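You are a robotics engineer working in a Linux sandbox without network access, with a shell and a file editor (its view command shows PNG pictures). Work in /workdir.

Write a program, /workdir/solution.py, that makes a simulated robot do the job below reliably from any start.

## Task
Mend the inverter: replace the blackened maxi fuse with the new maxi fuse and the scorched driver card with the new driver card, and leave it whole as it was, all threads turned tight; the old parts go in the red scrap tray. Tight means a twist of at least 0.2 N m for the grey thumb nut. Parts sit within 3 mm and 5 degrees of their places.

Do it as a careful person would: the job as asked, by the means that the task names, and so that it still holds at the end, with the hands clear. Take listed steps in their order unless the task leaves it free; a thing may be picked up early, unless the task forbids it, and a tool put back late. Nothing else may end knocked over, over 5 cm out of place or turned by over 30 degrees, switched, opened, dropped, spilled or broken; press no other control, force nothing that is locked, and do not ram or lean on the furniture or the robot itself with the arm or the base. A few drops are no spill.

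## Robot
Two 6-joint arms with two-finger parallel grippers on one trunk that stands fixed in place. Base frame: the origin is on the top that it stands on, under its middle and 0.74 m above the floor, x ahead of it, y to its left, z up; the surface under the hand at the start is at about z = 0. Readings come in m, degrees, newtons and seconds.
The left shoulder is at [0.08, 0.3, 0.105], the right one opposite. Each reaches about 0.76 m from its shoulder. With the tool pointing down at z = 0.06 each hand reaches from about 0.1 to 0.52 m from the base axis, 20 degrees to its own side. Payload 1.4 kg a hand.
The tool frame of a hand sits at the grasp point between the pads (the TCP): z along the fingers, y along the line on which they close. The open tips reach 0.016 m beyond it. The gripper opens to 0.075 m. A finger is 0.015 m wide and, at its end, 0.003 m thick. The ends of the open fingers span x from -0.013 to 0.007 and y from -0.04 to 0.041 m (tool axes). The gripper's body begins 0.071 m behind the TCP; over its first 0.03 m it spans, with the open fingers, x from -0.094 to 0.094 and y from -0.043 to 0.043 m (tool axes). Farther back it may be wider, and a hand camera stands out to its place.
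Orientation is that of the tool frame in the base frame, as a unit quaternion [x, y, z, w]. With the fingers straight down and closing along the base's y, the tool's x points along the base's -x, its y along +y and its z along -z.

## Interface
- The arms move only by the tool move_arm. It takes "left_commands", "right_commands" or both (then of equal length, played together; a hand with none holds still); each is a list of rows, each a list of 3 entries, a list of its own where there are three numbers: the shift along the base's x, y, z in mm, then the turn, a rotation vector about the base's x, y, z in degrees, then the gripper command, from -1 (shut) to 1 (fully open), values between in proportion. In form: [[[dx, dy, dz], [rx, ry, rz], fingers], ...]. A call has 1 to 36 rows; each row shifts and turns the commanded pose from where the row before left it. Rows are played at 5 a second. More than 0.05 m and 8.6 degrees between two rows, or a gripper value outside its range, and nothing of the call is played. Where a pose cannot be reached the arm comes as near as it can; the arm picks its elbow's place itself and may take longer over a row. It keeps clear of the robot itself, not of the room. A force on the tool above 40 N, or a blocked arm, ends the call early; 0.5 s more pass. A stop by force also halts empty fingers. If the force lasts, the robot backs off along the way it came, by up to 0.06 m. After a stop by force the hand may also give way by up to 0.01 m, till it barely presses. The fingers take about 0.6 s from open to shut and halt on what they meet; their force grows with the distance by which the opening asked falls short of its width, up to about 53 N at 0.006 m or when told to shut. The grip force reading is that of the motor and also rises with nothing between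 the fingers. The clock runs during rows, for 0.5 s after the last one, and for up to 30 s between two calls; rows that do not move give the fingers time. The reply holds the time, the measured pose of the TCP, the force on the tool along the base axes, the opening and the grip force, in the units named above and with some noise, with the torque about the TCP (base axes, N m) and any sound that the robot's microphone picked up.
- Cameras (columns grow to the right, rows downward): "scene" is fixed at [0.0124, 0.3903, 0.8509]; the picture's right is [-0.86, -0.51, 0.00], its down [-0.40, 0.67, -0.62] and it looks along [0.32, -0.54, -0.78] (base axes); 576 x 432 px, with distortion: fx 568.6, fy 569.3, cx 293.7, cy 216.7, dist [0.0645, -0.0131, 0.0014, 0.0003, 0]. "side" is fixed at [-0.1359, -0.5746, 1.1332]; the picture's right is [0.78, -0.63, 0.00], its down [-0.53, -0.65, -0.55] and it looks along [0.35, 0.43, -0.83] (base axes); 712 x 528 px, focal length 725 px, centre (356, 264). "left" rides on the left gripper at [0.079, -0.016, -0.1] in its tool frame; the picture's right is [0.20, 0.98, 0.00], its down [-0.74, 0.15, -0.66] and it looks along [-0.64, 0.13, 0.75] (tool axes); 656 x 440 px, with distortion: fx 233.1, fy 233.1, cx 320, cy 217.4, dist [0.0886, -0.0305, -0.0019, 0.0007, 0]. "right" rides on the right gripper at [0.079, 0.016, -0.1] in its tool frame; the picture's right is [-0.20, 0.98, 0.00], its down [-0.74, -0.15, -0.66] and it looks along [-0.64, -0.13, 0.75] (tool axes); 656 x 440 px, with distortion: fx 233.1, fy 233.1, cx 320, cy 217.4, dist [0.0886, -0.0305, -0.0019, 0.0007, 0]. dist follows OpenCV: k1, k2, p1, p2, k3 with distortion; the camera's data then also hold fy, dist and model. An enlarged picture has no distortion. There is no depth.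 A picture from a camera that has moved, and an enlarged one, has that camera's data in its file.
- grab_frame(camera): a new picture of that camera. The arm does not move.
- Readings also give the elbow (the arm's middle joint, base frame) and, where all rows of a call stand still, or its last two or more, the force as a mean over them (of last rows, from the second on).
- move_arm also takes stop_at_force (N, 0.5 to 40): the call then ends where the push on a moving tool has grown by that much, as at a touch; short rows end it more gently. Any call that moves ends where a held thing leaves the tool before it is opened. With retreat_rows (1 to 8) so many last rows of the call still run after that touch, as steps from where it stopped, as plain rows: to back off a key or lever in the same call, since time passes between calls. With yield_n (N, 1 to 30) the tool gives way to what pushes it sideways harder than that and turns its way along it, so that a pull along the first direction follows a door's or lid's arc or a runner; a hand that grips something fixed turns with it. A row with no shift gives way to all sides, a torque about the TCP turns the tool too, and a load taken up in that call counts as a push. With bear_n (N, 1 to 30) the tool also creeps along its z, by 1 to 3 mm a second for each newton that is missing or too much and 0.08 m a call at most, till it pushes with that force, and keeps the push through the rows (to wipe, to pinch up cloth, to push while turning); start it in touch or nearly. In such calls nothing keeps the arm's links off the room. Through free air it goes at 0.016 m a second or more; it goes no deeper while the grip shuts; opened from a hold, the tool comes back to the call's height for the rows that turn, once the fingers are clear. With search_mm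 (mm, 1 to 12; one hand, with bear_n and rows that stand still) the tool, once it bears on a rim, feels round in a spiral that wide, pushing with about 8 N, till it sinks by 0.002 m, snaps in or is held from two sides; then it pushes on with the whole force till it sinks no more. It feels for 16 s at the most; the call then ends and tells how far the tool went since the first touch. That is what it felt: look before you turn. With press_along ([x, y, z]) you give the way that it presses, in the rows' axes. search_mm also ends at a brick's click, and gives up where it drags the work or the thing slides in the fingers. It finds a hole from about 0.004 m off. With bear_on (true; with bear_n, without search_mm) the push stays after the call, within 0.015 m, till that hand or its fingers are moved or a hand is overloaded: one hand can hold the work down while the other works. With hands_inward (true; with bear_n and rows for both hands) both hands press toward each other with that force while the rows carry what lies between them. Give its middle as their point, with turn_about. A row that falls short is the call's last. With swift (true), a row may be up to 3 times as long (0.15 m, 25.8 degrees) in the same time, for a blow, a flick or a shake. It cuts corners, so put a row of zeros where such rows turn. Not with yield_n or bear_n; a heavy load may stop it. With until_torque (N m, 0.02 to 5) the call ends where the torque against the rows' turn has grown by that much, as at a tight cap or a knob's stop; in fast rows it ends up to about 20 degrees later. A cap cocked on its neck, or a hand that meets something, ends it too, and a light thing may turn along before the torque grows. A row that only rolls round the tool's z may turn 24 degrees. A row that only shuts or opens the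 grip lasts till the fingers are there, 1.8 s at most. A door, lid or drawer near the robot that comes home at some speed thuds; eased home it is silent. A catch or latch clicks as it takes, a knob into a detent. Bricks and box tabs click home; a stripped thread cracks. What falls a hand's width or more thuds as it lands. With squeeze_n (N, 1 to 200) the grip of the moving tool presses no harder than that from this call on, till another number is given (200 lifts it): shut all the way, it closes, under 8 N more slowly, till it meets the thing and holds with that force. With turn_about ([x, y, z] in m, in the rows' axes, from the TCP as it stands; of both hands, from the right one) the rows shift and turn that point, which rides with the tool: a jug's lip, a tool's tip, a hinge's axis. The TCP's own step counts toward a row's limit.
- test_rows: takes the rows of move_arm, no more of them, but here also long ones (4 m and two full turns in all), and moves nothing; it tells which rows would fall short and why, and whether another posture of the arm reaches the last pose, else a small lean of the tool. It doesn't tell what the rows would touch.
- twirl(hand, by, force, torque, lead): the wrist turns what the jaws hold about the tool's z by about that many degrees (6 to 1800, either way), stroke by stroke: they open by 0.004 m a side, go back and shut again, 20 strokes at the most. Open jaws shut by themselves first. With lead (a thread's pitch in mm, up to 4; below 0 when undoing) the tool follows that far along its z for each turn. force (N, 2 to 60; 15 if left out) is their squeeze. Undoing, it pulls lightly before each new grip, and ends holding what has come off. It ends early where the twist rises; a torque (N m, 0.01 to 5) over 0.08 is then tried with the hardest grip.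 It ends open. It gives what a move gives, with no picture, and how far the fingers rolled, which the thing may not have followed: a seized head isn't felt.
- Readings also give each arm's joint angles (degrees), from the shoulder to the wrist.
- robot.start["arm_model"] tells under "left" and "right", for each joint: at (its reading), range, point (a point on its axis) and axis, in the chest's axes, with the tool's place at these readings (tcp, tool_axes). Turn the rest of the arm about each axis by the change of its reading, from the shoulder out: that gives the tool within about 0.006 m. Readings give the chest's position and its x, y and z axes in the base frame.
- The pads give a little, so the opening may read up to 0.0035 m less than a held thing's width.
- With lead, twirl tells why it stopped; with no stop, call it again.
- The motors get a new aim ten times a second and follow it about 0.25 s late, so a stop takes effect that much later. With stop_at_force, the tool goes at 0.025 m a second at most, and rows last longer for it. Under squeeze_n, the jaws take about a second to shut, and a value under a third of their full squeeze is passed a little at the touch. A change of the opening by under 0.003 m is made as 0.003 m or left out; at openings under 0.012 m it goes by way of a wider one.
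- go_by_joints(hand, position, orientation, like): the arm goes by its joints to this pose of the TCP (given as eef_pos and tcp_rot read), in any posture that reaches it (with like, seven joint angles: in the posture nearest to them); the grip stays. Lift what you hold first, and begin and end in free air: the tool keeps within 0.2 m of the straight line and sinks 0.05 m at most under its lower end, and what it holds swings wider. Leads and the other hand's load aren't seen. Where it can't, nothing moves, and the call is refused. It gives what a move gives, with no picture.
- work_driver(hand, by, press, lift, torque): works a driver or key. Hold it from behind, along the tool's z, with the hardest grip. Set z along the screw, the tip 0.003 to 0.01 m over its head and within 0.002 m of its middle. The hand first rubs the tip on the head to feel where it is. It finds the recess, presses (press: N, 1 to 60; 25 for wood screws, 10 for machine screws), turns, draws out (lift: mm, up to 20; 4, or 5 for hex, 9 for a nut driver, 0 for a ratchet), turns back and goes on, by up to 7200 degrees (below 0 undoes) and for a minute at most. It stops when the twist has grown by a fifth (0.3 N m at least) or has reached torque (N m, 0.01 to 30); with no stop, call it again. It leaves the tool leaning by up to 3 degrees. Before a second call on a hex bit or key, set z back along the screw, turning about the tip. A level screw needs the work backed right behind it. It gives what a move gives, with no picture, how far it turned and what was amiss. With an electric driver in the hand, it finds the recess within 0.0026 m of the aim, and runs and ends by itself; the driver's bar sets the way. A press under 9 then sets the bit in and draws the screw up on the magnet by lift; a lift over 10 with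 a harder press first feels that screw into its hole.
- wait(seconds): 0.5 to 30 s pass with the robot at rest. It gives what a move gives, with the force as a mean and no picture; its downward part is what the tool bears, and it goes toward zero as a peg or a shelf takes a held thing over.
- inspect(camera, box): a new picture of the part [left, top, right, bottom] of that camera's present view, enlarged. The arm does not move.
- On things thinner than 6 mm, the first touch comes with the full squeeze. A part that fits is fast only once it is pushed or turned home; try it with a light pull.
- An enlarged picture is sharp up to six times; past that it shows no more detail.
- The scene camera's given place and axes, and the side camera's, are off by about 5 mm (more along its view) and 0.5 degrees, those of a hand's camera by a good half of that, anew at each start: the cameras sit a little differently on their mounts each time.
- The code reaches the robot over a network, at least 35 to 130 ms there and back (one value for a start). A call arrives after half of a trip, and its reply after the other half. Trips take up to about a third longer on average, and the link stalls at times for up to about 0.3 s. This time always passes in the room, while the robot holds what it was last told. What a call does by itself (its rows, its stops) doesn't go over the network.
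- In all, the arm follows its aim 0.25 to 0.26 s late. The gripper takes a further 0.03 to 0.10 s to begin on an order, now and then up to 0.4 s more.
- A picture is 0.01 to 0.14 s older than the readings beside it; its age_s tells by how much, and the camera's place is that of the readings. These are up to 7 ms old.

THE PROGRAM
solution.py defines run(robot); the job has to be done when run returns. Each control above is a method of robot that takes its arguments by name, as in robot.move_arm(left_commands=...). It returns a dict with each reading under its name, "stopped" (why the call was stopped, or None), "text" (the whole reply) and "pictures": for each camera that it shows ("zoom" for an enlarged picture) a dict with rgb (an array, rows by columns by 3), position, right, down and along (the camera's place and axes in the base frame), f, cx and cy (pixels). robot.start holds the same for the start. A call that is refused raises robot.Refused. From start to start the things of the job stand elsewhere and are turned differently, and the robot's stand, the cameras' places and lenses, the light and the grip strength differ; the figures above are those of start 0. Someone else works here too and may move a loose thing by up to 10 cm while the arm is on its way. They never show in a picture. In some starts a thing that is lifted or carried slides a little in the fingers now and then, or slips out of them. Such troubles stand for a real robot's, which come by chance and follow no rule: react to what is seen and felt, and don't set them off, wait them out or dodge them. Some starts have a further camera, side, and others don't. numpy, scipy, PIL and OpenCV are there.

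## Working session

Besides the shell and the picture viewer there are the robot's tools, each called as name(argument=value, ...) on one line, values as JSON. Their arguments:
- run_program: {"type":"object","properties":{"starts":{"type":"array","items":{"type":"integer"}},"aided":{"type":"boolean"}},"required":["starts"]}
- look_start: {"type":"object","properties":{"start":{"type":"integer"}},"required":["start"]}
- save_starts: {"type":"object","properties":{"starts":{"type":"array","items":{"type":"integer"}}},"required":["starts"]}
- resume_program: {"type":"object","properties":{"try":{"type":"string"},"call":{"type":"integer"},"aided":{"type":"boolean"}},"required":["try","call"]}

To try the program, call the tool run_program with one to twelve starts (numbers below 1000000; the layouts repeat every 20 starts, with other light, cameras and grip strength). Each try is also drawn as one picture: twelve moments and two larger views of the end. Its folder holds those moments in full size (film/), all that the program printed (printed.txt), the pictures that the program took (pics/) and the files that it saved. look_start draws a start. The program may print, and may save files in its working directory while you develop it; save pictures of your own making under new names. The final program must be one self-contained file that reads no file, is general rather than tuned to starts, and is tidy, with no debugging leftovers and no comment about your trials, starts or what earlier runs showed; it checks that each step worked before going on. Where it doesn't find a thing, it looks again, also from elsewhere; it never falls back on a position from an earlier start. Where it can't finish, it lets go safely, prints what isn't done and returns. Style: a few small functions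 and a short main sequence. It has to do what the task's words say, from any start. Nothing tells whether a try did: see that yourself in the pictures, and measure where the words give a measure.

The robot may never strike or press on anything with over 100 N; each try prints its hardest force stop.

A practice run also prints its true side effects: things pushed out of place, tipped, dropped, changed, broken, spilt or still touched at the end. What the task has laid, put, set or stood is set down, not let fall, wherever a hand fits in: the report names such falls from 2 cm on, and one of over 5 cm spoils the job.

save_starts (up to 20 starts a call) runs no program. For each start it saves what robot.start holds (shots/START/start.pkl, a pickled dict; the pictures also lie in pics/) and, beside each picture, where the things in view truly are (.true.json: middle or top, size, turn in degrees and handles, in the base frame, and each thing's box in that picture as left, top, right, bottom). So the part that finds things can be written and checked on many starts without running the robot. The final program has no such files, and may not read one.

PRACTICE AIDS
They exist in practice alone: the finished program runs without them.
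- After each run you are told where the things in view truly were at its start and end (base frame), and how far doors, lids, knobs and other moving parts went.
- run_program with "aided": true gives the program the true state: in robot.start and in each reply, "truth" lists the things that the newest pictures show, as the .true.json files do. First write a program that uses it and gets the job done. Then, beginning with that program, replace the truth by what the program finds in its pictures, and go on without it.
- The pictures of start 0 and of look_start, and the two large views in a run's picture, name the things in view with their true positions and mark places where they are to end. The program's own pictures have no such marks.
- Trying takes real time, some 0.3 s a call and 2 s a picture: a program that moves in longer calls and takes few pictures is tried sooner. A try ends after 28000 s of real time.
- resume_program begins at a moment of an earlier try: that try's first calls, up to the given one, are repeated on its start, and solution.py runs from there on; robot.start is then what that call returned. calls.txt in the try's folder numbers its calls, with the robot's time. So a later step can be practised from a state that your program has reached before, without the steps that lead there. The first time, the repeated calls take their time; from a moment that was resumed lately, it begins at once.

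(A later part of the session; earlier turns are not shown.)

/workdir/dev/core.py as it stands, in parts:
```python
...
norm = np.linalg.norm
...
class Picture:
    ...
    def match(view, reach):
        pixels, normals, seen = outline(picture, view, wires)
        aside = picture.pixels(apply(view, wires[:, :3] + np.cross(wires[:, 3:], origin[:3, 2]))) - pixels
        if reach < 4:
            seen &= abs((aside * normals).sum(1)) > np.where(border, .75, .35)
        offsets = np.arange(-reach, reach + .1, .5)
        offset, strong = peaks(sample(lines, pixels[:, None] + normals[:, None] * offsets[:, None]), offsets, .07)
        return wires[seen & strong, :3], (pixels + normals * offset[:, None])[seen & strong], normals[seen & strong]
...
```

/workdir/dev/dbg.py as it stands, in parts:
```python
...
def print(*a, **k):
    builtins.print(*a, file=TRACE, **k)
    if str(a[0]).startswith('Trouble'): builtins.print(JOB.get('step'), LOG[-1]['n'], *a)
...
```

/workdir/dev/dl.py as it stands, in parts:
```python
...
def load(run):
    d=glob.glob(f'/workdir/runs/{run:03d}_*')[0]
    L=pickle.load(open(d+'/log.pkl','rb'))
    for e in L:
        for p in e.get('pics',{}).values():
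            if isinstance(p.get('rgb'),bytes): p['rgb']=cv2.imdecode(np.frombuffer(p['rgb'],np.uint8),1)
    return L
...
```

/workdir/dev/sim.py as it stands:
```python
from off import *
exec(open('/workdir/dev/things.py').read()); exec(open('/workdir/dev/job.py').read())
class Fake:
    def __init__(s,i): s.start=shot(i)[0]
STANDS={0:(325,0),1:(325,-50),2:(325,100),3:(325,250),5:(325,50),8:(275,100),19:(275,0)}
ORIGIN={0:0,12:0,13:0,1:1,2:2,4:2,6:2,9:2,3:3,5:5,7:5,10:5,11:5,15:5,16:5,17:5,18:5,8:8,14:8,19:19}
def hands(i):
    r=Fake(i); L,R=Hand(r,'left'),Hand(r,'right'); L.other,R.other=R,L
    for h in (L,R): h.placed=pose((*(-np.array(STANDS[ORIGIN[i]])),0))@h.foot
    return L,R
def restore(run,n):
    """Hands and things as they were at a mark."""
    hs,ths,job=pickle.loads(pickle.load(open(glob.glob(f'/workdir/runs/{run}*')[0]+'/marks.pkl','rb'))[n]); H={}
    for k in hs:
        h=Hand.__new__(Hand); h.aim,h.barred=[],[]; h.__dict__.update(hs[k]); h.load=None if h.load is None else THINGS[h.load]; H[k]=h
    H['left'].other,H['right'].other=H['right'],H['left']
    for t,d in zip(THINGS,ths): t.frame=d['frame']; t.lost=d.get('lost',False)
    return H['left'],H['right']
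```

run_program(starts=[0,1,2,3,5,8,19,4,7,12,14,17], aided=true)

```text
start 0: the program ran to its end; ended at 1973 s after 1264 calls; force stops 0; side effects: inv fuse old was dropped, not set down; picture: runs/034_start0/film.png
truly, at the start (base frame, m): inverter guard middle [0.325, 0.0, 0.069], turned -90.0 degrees; inverter cover middle [0.325, 0.0, 0.067], turned -90.0 degrees; new maxi fuse middle [0.237, -0.144, 0.013], turned -103.0 degrees; new driver card middle [0.181, -0.296, 0.007], turned 58.0 degrees; grey thumb nut middle [0.274, 0.086, 0.088], turned -90.0 degrees; grey thumb nut middle [0.376, 0.086, 0.088], turned -90.0 degrees; grey thumb nut middle [0.273, -0.086, 0.088], turned -90.0 degrees; grey thumb nut middle [0.376, -0.086, 0.088], turned -90.0 degrees; inv scrap top [0.395, -0.187, 0.012], turned 138.0 degrees; red scrap tray middle [0.395, -0.187, 0.021], turned 138.0 degrees; inverter chassis middle [0.325, 0.006, 0.048], turned -90.0 degrees; repair kit board middle [0.375, 0.0, 0.011], turned -90.0 degrees; inverter leaflet middle [0.646, -0.037, 0.133], turned -91.0 degrees
truly, at the end (base frame, m): inverter guard middle [0.326, 0.001, 0.069], turned -90.0 degrees; inverter cover middle [0.325, 0.001, 0.067], turned -90.0 degrees; new maxi fuse middle [0.301, 0.03, 0.038], turned -90.0 degrees; new driver card middle [0.303, -0.024, 0.041], turned -90.0 degrees; grey thumb nut middle [0.296, 0.047, 0.088], turned 71.0 degrees; grey thumb nut middle [0.377, 0.087, 0.088], turned 177.0 degrees; grey thumb nut middle [0.274, -0.086, 0.088], turned -120.0 degrees; grey thumb nut middle [0.377, -0.086, 0.088], turned -98.0 degrees; blackened maxi fuse middle [0.416, -0.212, 0.017], turned -73.0 degrees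; scorched driver card middle [0.377, -0.178, 0.016], turned -176.0 degrees; inv scrap top [0.395, -0.187, 0.012], turned 138.0 degrees; inverter chassis middle [0.325, 0.007, 0.048], turned -90.0 degrees; red scrap tray middle [0.395, -0.187, 0.021], turned 138.0 degrees; repair kit board middle [0.375, 0.0, 0.011], turned -90.0 degrees
DROP 2 117 nut [-48.  82. 128.]
2 120 Trouble: the nut has slipped from the fingers.
2 210 Trouble: the left hand has no room.
2 212 Trouble: the left hand has no room.
SKIP 2
DROP 7 511 guard [  0.  -1. 117.]
7 514 Trouble: the guard has slipped from the fingers.
DROP 8 576 old fuse [  49. -135.  126.]
8 579 Trouble: the old fuse has slipped from the fingers.
DROP 9 605 new fuse [ -86. -139.   74.]
9 608 Trouble: the new fuse has slipped from the fingers.
14 938 Trouble: the left hand has no room.
14 940 Trouble: the left hand has no room.
14 942 Trouble: the left hand has no room.
SKIP 14
done 1264 1972.8 cpu 92

start 1: the program ran to its end; ended at 2084 s after 1414 calls; force stops 0; side effects: inv card old was dropped, not set down; picture: runs/034_start1/film.png
truly, at the start (base frame, m): inverter guard middle [0.325, -0.05, 0.069], turned -90.0 degrees; inverter cover middle [0.325, -0.05, 0.067], turned -90.0 degrees; new maxi fuse middle [0.29, -0.186, 0.013], turned 96.0 degrees; new driver card middle [0.261, -0.348, 0.012], turned -106.0 degrees; grey thumb nut middle [0.274, 0.036, 0.088], turned -90.0 degrees; grey thumb nut middle [0.376, 0.036, 0.088], turned -90.0 degrees; grey thumb nut middle [0.273, -0.136, 0.088], turned -90.0 degrees; grey thumb nut middle [0.376, -0.136, 0.088], turned -90.0 degrees; inv scrap top [0.409, -0.252, 0.012], turned 118.0 degrees; red scrap tray middle [0.409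, -0.252, 0.021], turned 118.0 degrees; repair kit board middle [0.375, -0.05, 0.011], turned -90.0 degrees; inverter chassis middle [0.325, -0.044, 0.048], turned -90.0 degrees; inverter leaflet middle [0.643, -0.05, 0.133], turned -90.0 degrees
truly, at the end (base frame, m): inverter guard middle [0.325, -0.05, 0.069], turned -90.0 degrees; inverter cover middle [0.325, -0.05, 0.067], turned -90.0 degrees; new driver card middle [0.303, -0.074, 0.041], turned -90.0 degrees; grey thumb nut middle [0.273, 0.036, 0.088], turned -74.0 degrees; grey thumb nut middle [0.401, 0.002, 0.017], turned -52.0 degrees; grey thumb nut middle [0.273, -0.137, 0.088], turned -60.0 degrees; grey thumb nut middle [0.376, -0.137, 0.088], turned -49.0 degrees; blackened maxi fuse middle [0.426, -0.291, 0.017], turned -167.0 degrees; scorched driver card middle [0.397, -0.244, 0.016], turned -161.0 degrees; inv scrap top [0.409, -0.252, 0.012], turned 118.0 degrees; inverter chassis middle [0.325, -0.044, 0.048], turned -90.0 degrees; red scrap tray middle [0.409, -0.252, 0.021], turned 118.0 degrees; repair kit board middle [0.375, -0.05, 0.011], turned -90.0 degrees
DROP 3 236 nut [100.  75. 128.]
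3 239 Trouble: the nut has slipped from the fingers.
3 329 Trouble: the nut is not to be seen.
3 416 Trouble: the left hand has no room.
SKIP 3
DROP 6 616 cover [ -1.   2. 134.]
6 619 Trouble: the cover has slipped from the fingers.
DROP 10 857 old card [  63. -142.  125.]
10 860 Trouble: the old card has slipped from the fingers.
DROP 11 884 new card [ -66. -296.   71.]
11 887 Trouble: the new card has slipped from the fingers.
15 1206 Trouble: the left hand has no room.
15 1208 Trouble: the left hand has no room.
15 1210 Trouble: the left hand has no room.
SKIP 15
done 1414 2083.9 cpu 110

start 2: the program ran to its end; ended at 2013 s after 1357 calls; force stops 0; side effects: none; picture: runs/034_start2/film.png
truly, at the start (base frame, m): inverter guard middle [0.325, 0.1, 0.069], turned -90.0 degrees; inverter cover middle [0.325, 0.1, 0.067], turned -90.0 degrees; new maxi fuse middle [0.232, -0.064, 0.013], turned -56.0 degrees; new driver card middle [0.258, -0.218, 0.012], turned 12.0 degrees; grey thumb nut middle [0.274, 0.186, 0.088], turned -90.0 degrees; grey thumb nut middle [0.376, 0.186, 0.088], turned -90.0 degrees; grey thumb nut middle [0.273, 0.014, 0.088], turned -90.0 degrees; grey thumb nut middle [0.376, 0.014, 0.088], turned -90.0 degrees; inv scrap top [0.381, -0.074, 0.012], turned -88.0 degrees; inverter chassis middle [0.325, 0.106, 0.048], turned -90.0 degrees; repair kit board middle [0.375, 0.1, 0.011], turned -90.0 degrees; red scrap tray middle [0.381, -0.074, 0.021], turned -88.0 degrees; inverter leaflet middle [0.643, 0.1, 0.133], turned -90.0 degrees
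truly, at the end (base frame, m): inverter guard middle [0.326, 0.1, 0.069], turned -90.0 degrees; inverter cover middle [0.326, 0.1, 0.067], turned -90.0 degrees; new maxi fuse middle [0.302, 0.13, 0.037], turned 90.0 degrees; new driver card middle [0.304, 0.076, 0.041], turned -90.0 degrees; grey thumb nut middle [0.274, 0.186, 0.088], turned -84.0 degrees; grey thumb nut middle [0.377, 0.186, 0.088], turned -48.0 degrees; grey thumb nut middle [0.439, 0.059, 0.017], turned 89.0 degrees; grey thumb nut middle [0.377, 0.013, 0.088], turned 96.0 degrees; blackened maxi fuse middle [0.388, -0.042, 0.017], turned -44.0 degrees; scorched driver card middle [0.374, -0.103, 0.016], turned 127.0 degrees; inv scrap top [0.381, -0.074, 0.012], turned -88.0 degrees; inverter chassis middle [0.326, 0.106, 0.048], turned -90.0 degrees; red scrap tray middle [0.381, -0.074, 0.021], turned -88.0 degrees; repair kit board middle [0.375, 0.1, 0.011], turned -90.0 degrees
DROP 4 272 nut [108. -83. 118.]
4 275 Trouble: the nut has slipped from the fingers.
4 331 Trouble: the left hand has no room.
4 333 Trouble: the left hand has no room.
SKIP 4
DROP 9 593 new fuse [-111.  -89.  134.]
9 596 Trouble: the new fuse has slipped from the fingers.
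DROP 10 740 old card [ 30. -82. 144.]
10 743 Trouble: the old card has slipped from the fingers.
DROP 12 877 guard [ 87. 147. 124.]
12 880 Trouble: the guard has slipped from the fingers.
16 1214 Trouble: the left hand has no room.
16 1216 Trouble: the left hand has no room.
16 1218 Trouble: the left hand has no room.
SKIP 16
done 1357 2013.3 cpu 88

start 3: the program ran to its end; ended at 2744 s after 1927 calls; force stops 0; side effects: none; picture: runs/034_start3/film.png
truly, at the start (base frame, m): inverter guard middle [0.325, 0.25, 0.069], turned -90.0 degrees; inverter cover middle [0.325, 0.25, 0.067], turned -90.0 degrees; new maxi fuse middle [0.14, 0.119, 0.005], turned -22.0 degrees; new driver card middle [0.116, -0.05, 0.004], turned 82.0 degrees; grey thumb nut middle [0.273, 0.336, 0.088], turned -90.0 degrees; grey thumb nut middle [0.376, 0.337, 0.088], turned -90.0 degrees; grey thumb nut middle [0.273, 0.164, 0.088], turned -90.0 degrees; grey thumb nut middle [0.376, 0.164, 0.088], turned -90.0 degrees; inv scrap top [0.367, 0.074, 0.012], turned -5.0 degrees; inverter chassis middle [0.325, 0.257, 0.048], turned -90.0 degrees; repair kit board middle [0.375, 0.25, 0.011], turned -90.0 degrees; red scrap tray middle [0.367, 0.074, 0.021], turned -5.0 degrees; inverter leaflet middle [0.643, 0.25, 0.133], turned -90.0 degrees
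truly, at the end (base frame, m): inverter guard middle [0.326, 0.249, 0.069], turned -90.0 degrees; inverter cover middle [0.325, 0.25, 0.067], turned -90.0 degrees; grey thumb nut middle [0.274, 0.336, 0.088], turned -91.0 degrees; grey thumb nut middle [0.377, 0.336, 0.088], turned -62.0 degrees; grey thumb nut middle [0.274, 0.163, 0.088], turned -60.0 degrees; grey thumb nut middle [0.448, 0.139, 0.017], turned -82.0 degrees; blackened maxi fuse middle [0.383, 0.074, 0.017], turned -93.0 degrees; scorched driver card middle [0.33, 0.076, 0.016], turned -108.0 degrees; inv scrap top [0.367, 0.073, 0.012], turned -6.0 degrees; inverter chassis middle [0.325, 0.256, 0.048], turned -90.0 degrees; repair kit board middle [0.375, 0.25, 0.011], turned -90.0 degrees; red scrap tray middle [0.367, 0.073, 0.021], turned -6.0 degrees
DROP 5 384 nut [ 54. -91. 127.]
5 387 Trouble: the nut has slipped from the fingers.
5 473 Trouble: the nut is not to be seen.
5 566 Trouble: the nut is not to be seen.
SKIP 5
DROP 8 642 old fuse [ 28. -94. 122.]
8 645 Trouble: the old fuse has slipped from the fingers.
8 754 Trouble: the old fuse is not to be seen.
DROP 11 1023 new card [ -92. -227.  130.]
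11 1026 Trouble: the new card has slipped from the fingers.
DROP 12 1200 guard [141. 243.  63.]
12 1203 Trouble: the guard has slipped from the fingers.
17 1737 Trouble: the nut is not to be seen.
17 1831 Trouble: the nut is not to be seen.
17 1924 Trouble: the nut is not to be seen.
SKIP 17
done 1927 2744.0 cpu 222

start 5: the program ran to its end; ended at 3186 s after 2145 calls; force stops 0; side effects: inv card old was dropped, not set down; picture: runs/034_start5/film.png
truly, at the start (base frame, m): inverter guard middle [0.325, 0.05, 0.069], turned -90.0 degrees; inverter cover middle [0.325, 0.05, 0.067], turned -90.0 degrees; new maxi fuse middle [0.123, -0.098, 0.005], turned 88.0 degrees; new driver card middle [0.234, -0.247, 0.012], turned 167.0 degrees; grey thumb nut middle [0.274, 0.136, 0.088], turned -90.0 degrees; grey thumb nut middle [0.376, 0.136, 0.088], turned -90.0 degrees; grey thumb nut middle [0.273, -0.036, 0.088], turned -90.0 degrees; grey thumb nut middle [0.376, -0.036, 0.088], turned -90.0 degrees; inv scrap top [0.357, -0.165, 0.012], turned -90.0 degrees; red scrap tray middle [0.357, -0.165, 0.021], turned -90.0 degrees; inverter chassis middle [0.325, 0.056, 0.048], turned -90.0 degrees; repair kit board middle [0.375, 0.05, 0.011], turned -90.0 degrees; inverter leaflet middle [0.643, 0.05, 0.133], turned -90.0 degrees
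truly, at the end (base frame, m): inverter guard middle [0.326, 0.049, 0.069], turned -90.0 degrees; inverter cover middle [0.326, 0.049, 0.067], turned -90.0 degrees; new maxi fuse middle [0.301, 0.079, 0.038], turned -90.0 degrees; new driver card middle [0.207, 0.069, 0.011], turned -131.0 degrees; grey thumb nut middle [0.225, 0.174, 0.019], turned 150.0 degrees; grey thumb nut middle [0.377, 0.136, 0.088], turned -47.0 degrees; grey thumb nut middle [0.274, -0.037, 0.088], turned -41.0 degrees; grey thumb nut middle [0.377, -0.037, 0.088], turned -71.0 degrees; blackened maxi fuse middle [0.37, -0.19, 0.017], turned -77.0 degrees; scorched driver card middle [0.29, 0.018, 0.028], turned 91.0 degrees; inv scrap top [0.357, -0.165, 0.012], turned -90.0 degrees; red scrap tray middle [0.357, -0.165, 0.021], turned -90.0 degrees; inverter chassis middle [0.325, 0.056, 0.048], turned -90.0 degrees; repair kit board middle [0.375, 0.05, 0.011], turned -90.0 degrees
DROP 2 117 nut [ 84.  86. 126.]
2 120 Trouble: the nut has slipped from the fingers.
2 222 Trouble: the nut is not to be seen.
2 322 Trouble: the nut is not to be seen.
SKIP 2
DROP 9 692 new fuse [-161.  -97.  129.]
9 695 Trouble: the new fuse has slipped from the fingers.
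DROP 10 841 old card [  8.  12. 133.]
10 844 Trouble: the old card has slipped from the fingers.
10 963 Trouble: the old card is not to be seen.
10 1075 Trouble: the old card is not to be seen.
SKIP 10
11 1259 Trouble: the new card does not go in.
11 1379 Trouble: the new card does not go in.
11 1510 Trouble: the new card does not go in.
SKIP 11
DROP 13 1576 cover [-16. 173. 132.]
13 1579 Trouble: the cover has slipped from the fingers.
DROP 14 1647 nut [  5.  86. 129.]
14 1650 Trouble: the nut has slipped from the fingers.
14 1703 Trouble: the nut does not stay in its place.
14 1835 Trouble: a nut does not take its thread.
SKIP 14
done 2145 3185.8 cpu 219

start 8: the program ran to its end; ended at 2698 s after 1863 calls; force stops 0; side effects: inv fuse old was dropped, not set down; picture: runs/034_start8/film.png
truly, at the start (base frame, m): inverter guard middle [0.275, 0.1, 0.069], turned -90.0 degrees; inverter cover middle [0.275, 0.1, 0.067], turned -90.0 degrees; new maxi fuse middle [0.153, -0.056, 0.01], turned 14.0 degrees; new driver card middle [0.018, -0.137, 0.004], turned -44.0 degrees; grey thumb nut middle [0.224, 0.186, 0.088], turned -90.0 degrees; grey thumb nut middle [0.326, 0.186, 0.088], turned -90.0 degrees; grey thumb nut middle [0.223, 0.014, 0.088], turned -90.0 degrees; grey thumb nut middle [0.326, 0.014, 0.088], turned -90.0 degrees; inv scrap top [0.295, -0.104, 0.012], turned 142.0 degrees; repair kit board middle [0.325, 0.1, 0.011], turned -90.0 degrees; inverter chassis middle [0.275, 0.106, 0.048], turned -90.0 degrees; red scrap tray middle [0.295, -0.104, 0.021], turned 142.0 degrees; inverter leaflet middle [0.593, 0.1, 0.133], turned -90.0 degrees
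truly, at the end (base frame, m): inverter guard middle [0.275, 0.1, 0.069], turned -90.0 degrees; inverter cover middle [0.275, 0.099, 0.067], turned -90.0 degrees; grey thumb nut middle [0.223, 0.186, 0.088], turned -44.0 degrees; grey thumb nut middle [0.376, 0.219, 0.017], turned 49.0 degrees; grey thumb nut middle [0.224, 0.013, 0.088], turned -47.0 degrees; grey thumb nut middle [0.327, 0.013, 0.088], turned -53.0 degrees; blackened maxi fuse middle [0.313, -0.011, 0.025], turned -11.0 degrees; scorched driver card middle [0.266, -0.085, 0.016], turned -115.0 degrees; inv scrap top [0.295, -0.104, 0.012], turned 142.0 degrees; red scrap tray middle [0.295, -0.104, 0.021], turned 142.0 degrees; inverter chassis middle [0.275, 0.106, 0.048], turned -90.0 degrees; repair kit board middle [0.325, 0.1, 0.011], turned -90.0 degrees; inverter leaflet middle [0.593, 0.1, 0.133], turned -90.0 degrees
DROP 3 201 nut [ 55.  87. 129.]
3 204 Trouble: the nut has slipped from the fingers.
3 279 Trouble: the nut is not to be seen.
3 354 Trouble: the nut is not to be seen.
SKIP 3
DROP 8 628 old fuse [  17. -165.  126.]
8 631 Trouble: the old fuse has slipped from the fingers.
8 734 Trouble: the old fuse is not to be seen.
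8 848 Trouble: the old fuse is not to be seen.
SKIP 8
9 863 Trouble: the new fuse has slipped from the fingers.
11 1064 Trouble: the right arm was stopped on its way.
DROP 11 1108 new card [ -78. -197.  123.]
11 1111 Trouble: the new card has slipped from the fingers.
DROP 13 1255 cover [-11. 245. 109.]
13 1258 Trouble: the cover has slipped from the fingers.
DROP 15 1416 nut [109. 125.  71.]
15 1419 Trouble: the nut has slipped from the fingers.
15 1545 Trouble: a nut does not take its thread.
15 1643 Trouble: a nut does not take its thread.
SKIP 15
done 1863 2697.9 cpu 141

start 19: the program ran to its end; ended at 2422 s after 1557 calls; force stops 0; side effects: inv fuse old was dropped, not set down; picture: runs/034_start19/film.png
truly, at the start (base frame, m): inverter guard middle [0.275, 0.0, 0.069], turned -90.0 degrees; inverter cover middle [0.275, 0.0, 0.067], turned -90.0 degrees; new maxi fuse middle [0.064, -0.123, 0.005], turned 30.0 degrees; new driver card middle [0.16, -0.229, 0.012], turned -122.0 degrees; grey thumb nut middle [0.224, 0.086, 0.088], turned -90.0 degrees; grey thumb nut middle [0.326, 0.086, 0.088], turned -90.0 degrees; grey thumb nut middle [0.223, -0.086, 0.088], turned -90.0 degrees; grey thumb nut middle [0.326, -0.086, 0.088], turned -90.0 degrees; inv scrap top [0.338, -0.172, 0.012], turned -178.0 degrees; red scrap tray middle [0.338, -0.172, 0.021], turned -178.0 degrees; repair kit board middle [0.325, 0.0, 0.011], turned -90.0 degrees; inverter chassis middle [0.275, 0.006, 0.048], turned -90.0 degrees; inverter leaflet middle [0.593, 0.0, 0.133], turned -90.0 degrees
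truly, at the end (base frame, m): inverter guard middle [0.275, -0.001, 0.069], turned -89.0 degrees; inverter cover middle [0.275, -0.001, 0.067], turned -90.0 degrees; grey thumb nut middle [0.224, 0.086, 0.088], turned -41.0 degrees; grey thumb nut middle [0.327, 0.086, 0.088], turned -50.0 degrees; grey thumb nut middle [0.264, -0.063, 0.088], turned -95.0 degrees; grey thumb nut middle [0.327, -0.087, 0.088], turned -43.0 degrees; scorched driver card middle [0.314, -0.184, 0.016], turned -173.0 degrees; inv scrap top [0.338, -0.172, 0.012], turned -178.0 degrees; inverter chassis middle [0.275, 0.006, 0.048], turned -90.0 degrees; red scrap tray middle [0.338, -0.172, 0.021], turned -178.0 degrees; repair kit board middle [0.325, 0.0, 0.011], turned -90.0 degrees; inverter leaflet middle [0.593, 0.0, 0.133], turned -90.0 degrees
DROP 4 251 nut [-46. -84. 127.]
4 254 Trouble: the nut has slipped from the fingers.
4 363 Trouble: the nut is not to be seen.
4 475 Trouble: the nut is not to be seen.
SKIP 4
DROP 7 591 guard [ 99. 172. 115.]
7 594 Trouble: the guard has slipped from the fingers.
DROP 8 654 old fuse [  5.  -3. 125.]
8 657 Trouble: the old fuse has slipped from the fingers.
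8 685 Trouble: the left hand has no room.
8 687 Trouble: the left hand has no room.
SKIP 8
DROP 9 702 new fuse [-139. -159.  124.]
9 705 Trouble: the new fuse has slipped from the fingers.
11 841 Trouble: the left arm was stopped on its way.
16 1272 Trouble: the nut is not to be seen.
16 1358 Trouble: the nut is not to be seen.
16 1455 Trouble: the nut is not to be seen.
SKIP 16
done 1557 2422.1 cpu 189

start 4: the program ran to its end; ended at 2386 s after 1680 calls; force stops 0; side effects: inv card old was dropped, not set down; picture: runs/034_start4/film.png
truly, at the start (base frame, m): inverter guard middle [0.325, 0.1, 0.069], turned -90.0 degrees; inverter cover middle [0.325, 0.1, 0.067], turned -90.0 degrees; new maxi fuse middle [0.151, -0.108, 0.005], turned -124.0 degrees; new driver card middle [0.128, -0.208, 0.004], turned 93.0 degrees; grey thumb nut middle [0.274, 0.186, 0.088], turned -90.0 degrees; grey thumb nut middle [0.376, 0.186, 0.088], turned -90.0 degrees; grey thumb nut middle [0.273, 0.014, 0.088], turned -90.0 degrees; grey thumb nut middle [0.376, 0.014, 0.088], turned -90.0 degrees; inv scrap top [0.349, -0.088, 0.012], turned -126.0 degrees; inverter chassis middle [0.325, 0.106, 0.048], turned -90.0 degrees; repair kit board middle [0.375, 0.1, 0.011], turned -90.0 degrees; red scrap tray middle [0.349, -0.088, 0.021], turned -126.0 degrees; inverter leaflet middle [0.643, 0.1, 0.133], turned -90.0 degrees
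truly, at the end (base frame, m): inverter guard middle [0.326, 0.1, 0.069], turned -90.0 degrees; inverter cover middle [0.326, 0.099, 0.067], turned -90.0 degrees; new maxi fuse middle [0.301, 0.13, 0.037], turned -90.0 degrees; new driver card middle [0.303, 0.076, 0.041], turned -90.0 degrees; grey thumb nut middle [0.274, 0.186, 0.088], turned 36.0 degrees; grey thumb nut middle [0.377, 0.186, 0.088], turned -26.0 degrees; grey thumb nut middle [0.274, 0.013, 0.088], turned -67.0 degrees; grey thumb nut middle [0.377, 0.013, 0.088], turned -24.0 degrees; blackened maxi fuse middle [0.34, -0.104, 0.017], turned -50.0 degrees; scorched driver card middle [0.36, -0.105, 0.021], turned -121.0 degrees; inv scrap top [0.349, -0.088, 0.012], turned -126.0 degrees; red scrap tray middle [0.349, -0.088, 0.021], turned -126.0 degrees; inverter chassis middle [0.325, 0.106, 0.048], turned -90.0 degrees; repair kit board middle [0.375, 0.1, 0.011], turned -90.0 degrees
DROP 5 457 nut [107. -48. 131.]
5 460 Trouble: the nut has slipped from the fingers.
DROP 6 503 cover [-10. 198. 134.]
6 506 Trouble: the cover has slipped from the fingers.
DROP 10 711 old card [  20. -169.  132.]
10 714 Trouble: the old card has slipped from the fingers.
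10 818 Trouble: the old card is not to be seen.
10 929 Trouble: the old card is not to be seen.
SKIP 10
DROP 11 949 new card [-164. -310.  118.]
11 952 Trouble: the new card has slipped from the fingers.
DROP 17 1562 nut [152. -29.  79.]
17 1565 Trouble: the nut has slipped from the fingers.
done 1680 2385.7 cpu 112

start 7: the program ran to its end; ended at 2448 s after 1686 calls; force stops 0; side effects: inv card old was dropped, not set down; picture: runs/034_start7/film.png
truly, at the start (base frame, m): inverter guard middle [0.325, 0.05, 0.069], turned -90.0 degrees; inverter cover middle [0.325, 0.05, 0.067], turned -90.0 degrees; new maxi fuse middle [0.118, -0.082, 0.005], turned 138.0 degrees; new driver card middle [0.315, -0.181, 0.012], turned -63.0 degrees; grey thumb nut middle [0.274, 0.136, 0.088], turned -90.0 degrees; grey thumb nut middle [0.376, 0.136, 0.088], turned -90.0 degrees; grey thumb nut middle [0.273, -0.036, 0.088], turned -90.0 degrees; grey thumb nut middle [0.376, -0.036, 0.088], turned -90.0 degrees; inv scrap top [0.402, -0.156, 0.012], turned 82.0 degrees; red scrap tray middle [0.402, -0.156, 0.021], turned 82.0 degrees; inverter chassis middle [0.325, 0.056, 0.048], turned -90.0 degrees; repair kit board middle [0.375, 0.05, 0.011], turned -90.0 degrees; inverter leaflet middle [0.644, 0.067, 0.133], turned -90.0 degrees
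truly, at the end (base frame, m): inverter guard middle [0.325, 0.05, 0.069], turned -90.0 degrees; inverter cover middle [0.325, 0.049, 0.067], turned -90.0 degrees; new maxi fuse middle [0.301, 0.08, 0.038], turned -90.0 degrees; new driver card middle [0.303, 0.026, 0.041], turned -90.0 degrees; grey thumb nut middle [0.274, 0.136, 0.088], turned 0.0 degrees; grey thumb nut middle [0.377, 0.136, 0.088], turned 134.0 degrees; grey thumb nut middle [0.273, -0.037, 0.088], turned -42.0 degrees; grey thumb nut middle [0.376, -0.037, 0.088], turned 28.0 degrees; blackened maxi fuse middle [0.414, -0.129, 0.017], turned -76.0 degrees; scorched driver card middle [0.343, -0.161, 0.028], turned 96.0 degrees; inv scrap top [0.402, -0.156, 0.012], turned 81.0 degrees; red scrap tray middle [0.402, -0.156, 0.021], turned 81.0 degrees; inverter chassis middle [0.325, 0.056, 0.048], turned -90.0 degrees; repair kit board middle [0.375, 0.05, 0.011], turned -90.0 degrees
DROP 2 120 nut [ 14.  88. 126.]
2 123 Trouble: the nut has slipped from the fingers.
2 139 Trouble: the fingers have missed the nut.
DROP 7 452 guard [ -0.   1. 111.]
7 455 Trouble: the guard has slipped from the fingers.
DROP 9 583 new fuse [-152.  -83.  133.]
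9 586 Trouble: the new fuse has slipped from the fingers.
DROP 10 724 old card [  49. -122.  130.]
10 727 Trouble: the old card has slipped from the fingers.
10 859 Trouble: the old card is not to be seen.
10 996 Trouble: the old card is not to be seen.
SKIP 10
DROP 14 1219 nut [118.  83.  71.]
14 1222 Trouble: the nut has slipped from the fingers.
done 1686 2448.2 cpu 127

start 12: the program ran to its end; ended at 2438 s after 1607 calls; force stops 0; side effects: inv fuse old was dropped, not set down; picture: runs/034_start12/film.png
truly, at the start (base frame, m): inverter guard middle [0.325, 0.0, 0.069], turned -90.0 degrees; inverter cover middle [0.325, 0.0, 0.067], turned -90.0 degrees; new maxi fuse middle [0.219, -0.121, 0.013], turned -131.0 degrees; new driver card middle [0.282, -0.303, 0.012], turned 90.0 degrees; grey thumb nut middle [0.274, 0.086, 0.088], turned -90.0 degrees; grey thumb nut middle [0.376, 0.086, 0.088], turned -90.0 degrees; grey thumb nut middle [0.273, -0.086, 0.088], turned -90.0 degrees; grey thumb nut middle [0.376, -0.086, 0.088], turned -90.0 degrees; inv scrap top [0.357, -0.215, 0.012], turned -90.0 degrees; red scrap tray middle [0.357, -0.215, 0.021], turned -90.0 degrees; inverter chassis middle [0.325, 0.006, 0.048], turned -90.0 degrees; repair kit board middle [0.375, 0.0, 0.011], turned -90.0 degrees; inverter leaflet middle [0.643, 0.0, 0.133], turned -90.0 degrees
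truly, at the end (base frame, m): inverter guard middle [0.326, 0.0, 0.069], turned -90.0 degrees; inverter cover middle [0.325, 0.0, 0.067], turned -90.0 degrees; new driver card middle [0.206, 0.026, 0.008], turned 68.0 degrees; grey thumb nut middle [0.274, 0.087, 0.088], turned -46.0 degrees; grey thumb nut middle [0.377, 0.086, 0.088], turned -25.0 degrees; grey thumb nut middle [0.485, -0.094, 0.017], turned -69.0 degrees; grey thumb nut middle [0.377, -0.087, 0.088], turned -93.0 degrees; blackened maxi fuse middle [0.438, -0.108, 0.013], turned 146.0 degrees; scorched driver card middle [0.355, -0.205, 0.016], turned -176.0 degrees; inv scrap top [0.357, -0.215, 0.012], turned -90.0 degrees; red scrap tray middle [0.357, -0.215, 0.021], turned -90.0 degrees; inverter chassis middle [0.325, 0.007, 0.048], turned -90.0 degrees; repair kit board middle [0.375, 0.0, 0.011], turned -90.0 degrees
DROP 3 197 nut [140.  55. 131.]
3 200 Trouble: the nut has slipped from the fingers.
DROP 6 412 cover [ -3.   3. 130.]
6 415 Trouble: the cover has slipped from the fingers.
DROP 8 493 old fuse [  16. -109.  122.]
8 496 Trouble: the old fuse has slipped from the fingers.
8 603 Trouble: the old fuse is not to be seen.
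8 710 Trouble: the old fuse is not to be seen.
SKIP 8
DROP 11 854 new card [-153.  -54.  135.]
11 857 Trouble: the new card has slipped from the fingers.
11 954 Trouble: the new card is not to be seen.
11 1063 Trouble: the new card is not to be seen.
SKIP 11
DROP 16 1364 nut [117. -84.  74.]
16 1367 Trouble: the nut has slipped from the fingers.
16 1390 Trouble: the fingers have missed the nut.
16 1494 Trouble: the nut is not to be seen.
SKIP 16
done 1607 2437.5 cpu 130

start 14: the program ran to its end; ended at 2890 s after 1960 calls; force stops 0; side effects: none; picture: runs/034_start14/film.png
truly, at the start (base frame, m): inverter guard middle [0.275, 0.1, 0.069], turned -90.0 degrees; inverter cover middle [0.275, 0.1, 0.067], turned -90.0 degrees; new maxi fuse middle [0.168, -0.057, 0.013], turned -101.0 degrees; new driver card middle [0.263, -0.146, 0.012], turned -111.0 degrees; grey thumb nut middle [0.224, 0.186, 0.088], turned -90.0 degrees; grey thumb nut middle [0.326, 0.186, 0.088], turned -90.0 degrees; grey thumb nut middle [0.223, 0.014, 0.088], turned -90.0 degrees; grey thumb nut middle [0.326, 0.014, 0.088], turned -90.0 degrees; inv scrap top [0.355, -0.102, 0.012], turned -177.0 degrees; red scrap tray middle [0.355, -0.102, 0.021], turned -177.0 degrees; repair kit board middle [0.325, 0.1, 0.011], turned -90.0 degrees; inverter chassis middle [0.275, 0.106, 0.048], turned -90.0 degrees; inverter leaflet middle [0.593, 0.1, 0.133], turned -90.0 degrees
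truly, at the end (base frame, m): inverter guard middle [0.275, 0.1, 0.069], turned -90.0 degrees; inverter cover middle [0.275, 0.1, 0.067], turned -90.0 degrees; grey thumb nut middle [0.224, 0.187, 0.088], turned -60.0 degrees; grey thumb nut middle [0.384, 0.177, 0.017], turned 168.0 degrees; grey thumb nut middle [0.328, 0.015, 0.105], turned -43.0 degrees; grey thumb nut middle [0.326, 0.013, 0.088], turned -46.0 degrees; blackened maxi fuse middle [0.321, -0.107, 0.017], turned -57.0 degrees; scorched driver card middle [0.385, -0.112, 0.016], turned -165.0 degrees; inv scrap top [0.355, -0.102, 0.012], turned -177.0 degrees; red scrap tray middle [0.355, -0.102, 0.021], turned -177.0 degrees; inverter chassis middle [0.275, 0.106, 0.048], turned -90.0 degrees; repair kit board middle [0.325, 0.1, 0.011], turned -90.0 degrees
DROP 4 298 nut [ 47. -84. 127.]
4 301 Trouble: the nut has slipped from the fingers.
4 419 Trouble: the nut is not to be seen.
4 548 Trouble: the nut is not to be seen.
SKIP 4
DROP 9 751 new fuse [-112. -152.   68.]
9 754 Trouble: the new fuse has slipped from the fingers.
DROP 11 920 new card [ -15. -243.   71.]
11 923 Trouble: the new card has slipped from the fingers.
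DROP 12 1081 guard [132. 245.  62.]
12 1084 Trouble: the guard has slipped from the fingers.
13 1148 Trouble: the cover has slipped from the fingers.
DROP 15 1291 nut [118.  29.  80.]
15 1294 Trouble: the nut has slipped from the fingers.
15 1399 Trouble: a nut does not take its thread.
15 1494 Trouble: a nut does not take its thread.
SKIP 15
16 1637 Trouble: the nut is not to be seen.
16 1754 Trouble: the nut is not to be seen.
16 1857 Trouble: the nut is not to be seen.
SKIP 16
done 1960 2889.8 cpu 227

start 17: the program ran to its end; ended at 2753 s after 1783 calls; force stops 0; side effects: none; picture: runs/034_start17/film.png
truly, at the start (base frame, m): inverter guard middle [0.325, 0.05, 0.069], turned -90.0 degrees; inverter cover middle [0.325, 0.05, 0.067], turned -90.0 degrees; new maxi fuse middle [0.162, -0.167, 0.005], turned 125.0 degrees; new driver card middle [0.235, -0.26, 0.012], turned -115.0 degrees; grey thumb nut middle [0.274, 0.136, 0.088], turned -90.0 degrees; grey thumb nut middle [0.376, 0.136, 0.088], turned -90.0 degrees; grey thumb nut middle [0.273, -0.036, 0.088], turned -90.0 degrees; grey thumb nut middle [0.376, -0.036, 0.088], turned -90.0 degrees; inv scrap top [0.372, -0.139, 0.012], turned 143.0 degrees; red scrap tray middle [0.372, -0.139, 0.021], turned 143.0 degrees; inverter chassis middle [0.325, 0.056, 0.048], turned -90.0 degrees; repair kit board middle [0.375, 0.05, 0.011], turned -90.0 degrees; inverter leaflet middle [0.647, 0.057, 0.133], turned -90.0 degrees
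truly, at the end (base frame, m): inverter guard middle [0.326, 0.05, 0.069], turned -90.0 degrees; inverter cover middle [0.325, 0.05, 0.067], turned -90.0 degrees; grey thumb nut middle [0.274, 0.137, 0.088], turned -54.0 degrees; grey thumb nut middle [0.377, 0.136, 0.088], turned -36.0 degrees; grey thumb nut middle [0.273, -0.036, 0.088], turned -45.0 degrees; grey thumb nut middle [0.501, 0.008, 0.017], turned 51.0 degrees; blackened maxi fuse middle [0.377, -0.12, 0.017], turned -72.0 degrees; scorched driver card middle [0.392, -0.164, 0.016], turned -174.0 degrees; inv scrap top [0.372, -0.139, 0.012], turned 143.0 degrees; red scrap tray middle [0.372, -0.139, 0.021], turned 143.0 degrees; inverter chassis middle [0.325, 0.056, 0.048], turned -90.0 degrees; repair kit board middle [0.375, 0.05, 0.011], turned -90.0 degrees
DROP 5 382 nut [139. -63. 129.]
5 385 Trouble: the nut has slipped from the fingers.
5 501 Trouble: the nut is not to be seen.
5 616 Trouble: the nut is not to be seen.
SKIP 5
DROP 9 719 new fuse [-161. -190.  121.]
9 722 Trouble: the new fuse has slipped from the fingers.
DROP 11 909 new card [-55. -51. 121.]
11 912 Trouble: the new card has slipped from the fingers.
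DROP 12 1034 guard [ 12.  25. 121.]
12 1037 Trouble: the guard has slipped from the fingers.
17 1540 Trouble: the nut is not to be seen.
17 1670 Trouble: the nut is not to be seen.
17 1780 Trouble: the nut is not to be seen.
SKIP 17
done 1783 2753.4 cpu 219
```

```bash
cd /workdir && export PYTHONPATH=$PYTHONPATH:/workdir/dev
cat > /tmp/drops.py <<'EOF'
from sim import *
import re
np.set_printoptions(precision=0,suppress=True,linewidth=200)
for d in sorted(glob.glob(f'/workdir/runs/{sys.argv[1]}_*')):
    run=d.split('/')[-1]; L=pickle.load(open(d+'/log.pkl','rb')); M=pickle.load(open(d+'/marks.pkl','rb')); o=pickle.loads(M[max(M)])[2]['origin']
    for l in open(d+'/printed.txt'):
        m=re.match(r'DROP (\d+) (\d+) (.*) \[(.*)\]',l)
        if not m or sys.argv[2] not in m[3]: continue
        n=int(m[2]); key={'nut':'thumb nut','old fuse':'blackened','old card':'scorched','new fuse':'new maxi','new card':'new driver'}.get(m[3],m[3]); p=np.array(m[4].split(),float)
        seen=[]
        for e in L:
            if n+2<e['n']<n+60:
                for t in e.get('truth') or []:
                    if key in t['name']:
                        c=1000*np.array(t.get('centre',t.get('top')))-o
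                        if key=='thumb nut' and norm(abs(c[:2])-(51,86))<3 and c[2]<97: continue
                        s=(tuple(c.round().astype(int).tolist()),t.get('tilt'))
                        if all(norm(np.array(s[0])-x[0])>2 for x in seen): seen.append(s)
        print(run[4:],m[1],n,m[3],p,'->',sorted(seen,key=lambda s:norm(s[0][:2]-p[:2]))[:4])
EOF
python3 /tmp/drops.py 034 nut; python3 /tmp/drops.py 034 old;  python3 /tmp/drops.py 034 new
```

```text
start0 2 117 nut [-48.  82. 128.] -> [((-32, 47, 88), 180)]
start1 3 236 nut [100.  75. 128.] -> [((115, 84, 17), 0), ((76, 52, 17), 180)]
start12 3 197 nut [140.  55. 131.] -> [((140, 56, 42), 0), ((139, 56, 17), 0), ((144, 54, 114), 1), ((150, 56, 17), 0)]
start12 16 1364 nut [117. -84.  74.] -> [((115, -96, 19), 46), ((150, -58, 17), 0), ((160, -94, 17), 180)]
start14 4 298 nut [ 47. -84. 127.] -> [((52, -84, 105), 0), ((116, 30, 17), 0), ((117, 84, 17), 0)]
start14 15 1291 nut [118.  29.  80.] -> [((118, 30, 17), 0), ((119, 29, 41), 1), ((126, 28, 114), 7), ((57, 78, 110), 28)]
start17 5 382 nut [139. -63. 129.] -> [((116, -86, 17), 0), ((176, -42, 17), 180), ((118, 28, 17), 0), ((119, 83, 17), 0)]
start19 4 251 nut [-46. -84. 127.] -> [((-10, -63, 88), 180), ((115, 85, 17), 0), ((150, 57, 17), 0)]
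start2 4 272 nut [108. -83. 118.] -> [((115, -41, 17), 180), ((152, -27, 17), 0), ((125, 80, 17), 0)]
start3 5 384 nut [ 54. -91. 127.] -> [((123, -111, 17), 180), ((152, -57, 17), 0), ((150, 55, 17), 0), ((118, 112, 17), 0)]
start4 5 457 nut [107. -48. 131.] -> [((109, -47, 43), 0), ((110, -49, 17), 0), ((112, -49, 124), 2), ((143, -78, 17), 0)]
start4 17 1562 nut [152. -29.  79.] -> [((152, -30, 17), 0), ((150, -29, 122), 0), ((149, -28, 41), 1), ((53, -87, 103), 1)]
start5 2 117 nut [ 84.  86. 126.] -> [((87, 86, 17), 0)]
start5 14 1647 nut [  5.  86. 129.] -> [((5, 85, 88), 0), ((5, 85, 116), 1), ((7, 84, 130), 1), ((115, 84, 17), 0)]
start7 2 120 nut [ 14.  88. 126.] -> [((18, 89, 88), 0), ((22, 86, 124), 1), ((23, 84, 113), 1), ((24, 83, 88), 0)]
start7 14 1219 nut [118.  83.  71.] -> [((116, 84, 124), 0), ((115, 84, 17), 0), ((112, 86, 39), 1), ((147, 55, 17), 0)]
start8 3 201 nut [ 55.  87. 129.] -> [((117, 83, 17), 0), ((121, 109, 17), 0)]
start8 15 1416 nut [109. 125.  71.] -> [((106, 126, 19), 45), ((104, 127, 128), 44), ((101, 127, 45), 44), ((114, 85, 40), 1)]
start0 8 576 old fuse [  49. -135.  126.] -> [((91, -212, 17), 90)]
start1 10 857 old card [  63. -142.  125.] -> [((72, -194, 16), 80)]
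start12 8 493 old fuse [  16. -109.  122.] -> [((89, -105, 25), 180)]
start19 8 654 old fuse [  5.  -3. 125.] -> [((-41, -50, 23), 90)]
start2 10 740 old card [ 30. -82. 144.] -> [((71, -181, 130), 106), ((91, 14, 12), 80), ((105, 6, 37), 84), ((49, -197, 24), 105)]
start3 8 642 old fuse [ 28. -94. 122.] -> [((-69, -130, 19), 112)]
start4 10 711 old card [  20. -169.  132.] -> [((34, -206, 22), 101)]
start5 10 841 old card [  8.  12. 133.] -> [((-25, -36, 30), 104)]
start7 10 724 old card [  49. -122.  130.] -> [((18, -211, 28), 180)]
start8 8 628 old fuse [  17. -165.  126.] -> [((38, -111, 25), 180)]
start0 9 605 new fuse [ -86. -139.   74.] -> [((-80, -150, 19), 114), ((-79, -151, 126), 115), ((-81, -152, 48), 114), ((-173, -143, 30), 90)]
start1 11 884 new card [ -66. -296.   71.] -> [((-56, -300, 12), 80), ((-55, -299, 41), 91), ((-54, -300, 14), 91), ((-52, -301, 117), 91)]
start12 11 854 new card [-153.  -54.  135.] -> [((-118, 26, 9), 95)]
start14 9 751 new fuse [-112. -152.   68.] -> [((-106, -157, 13), 90), ((-107, -159, 13), 90), ((-107, -159, 40), 90), ((-107, -159, 121), 90)]
start14 11 920 new card [ -15. -243.   71.] -> [((-13, -247, 122), 80), ((-14, -248, 41), 80), ((-13, -248, 12), 80), ((3, -288, 27), 81)]
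start17 9 719 new fuse [-161. -190.  121.] -> [((-168, -190, 22), 91), ((-169, -192, 124), 92), ((-169, -192, 5), 89), ((-170, -199, 29), 90)]
start17 11 909 new card [-55. -51. 121.] -> [((-130, -77, 117), 70), ((-130, -80, 9), 71), ((-131, -80, 37), 70), ((-145, -109, 101), 62)]
start19 9 702 new fuse [-139. -159.  124.] -> [((-141, -143, 5), 90), ((-142, -143, 34), 90), ((-141, -140, 123), 90), ((-100, -50, 130), 62)]
start2 9 593 new fuse [-111.  -89.  134.] -> [((-125, -76, 35), 89), ((-125, -75, 121), 88), ((-126, -74, 9), 88), ((-125, -72, 9), 89)]
start3 11 1023 new card [ -92. -227.  130.] -> [((-98, -234, 110), 82), ((-98, -236, 15), 76), ((-99, -236, 40), 81), ((-132, -311, 103), 61)]
start4 11 949 new card [-164. -310.  118.] -> [((-186, -328, 115), 81), ((-188, -331, 35), 89), ((-193, -327, 4), 80), ((-189, -334, 6), 89)]
start5 9 692 new fuse [-161.  -97.  129.] -> [((-149, -84, 131), 60), ((-151, -82, 108), 60), ((-149, -82, 109), 60), ((-168, -174, 5), 90)]
start7 9 583 new fuse [-152.  -83.  133.] -> [((-148, -86, 107), 60), ((-147, -86, 109), 60), ((-145, -85, 125), 60), ((-124, -92, 7), 100)]
start8 11 1108 new card [ -78. -197.  123.] -> [((-102, -156, 103), 61), ((-102, -154, 124), 61), ((-97, -145, 48), 80), ((-97, -144, 18), 74)]
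```

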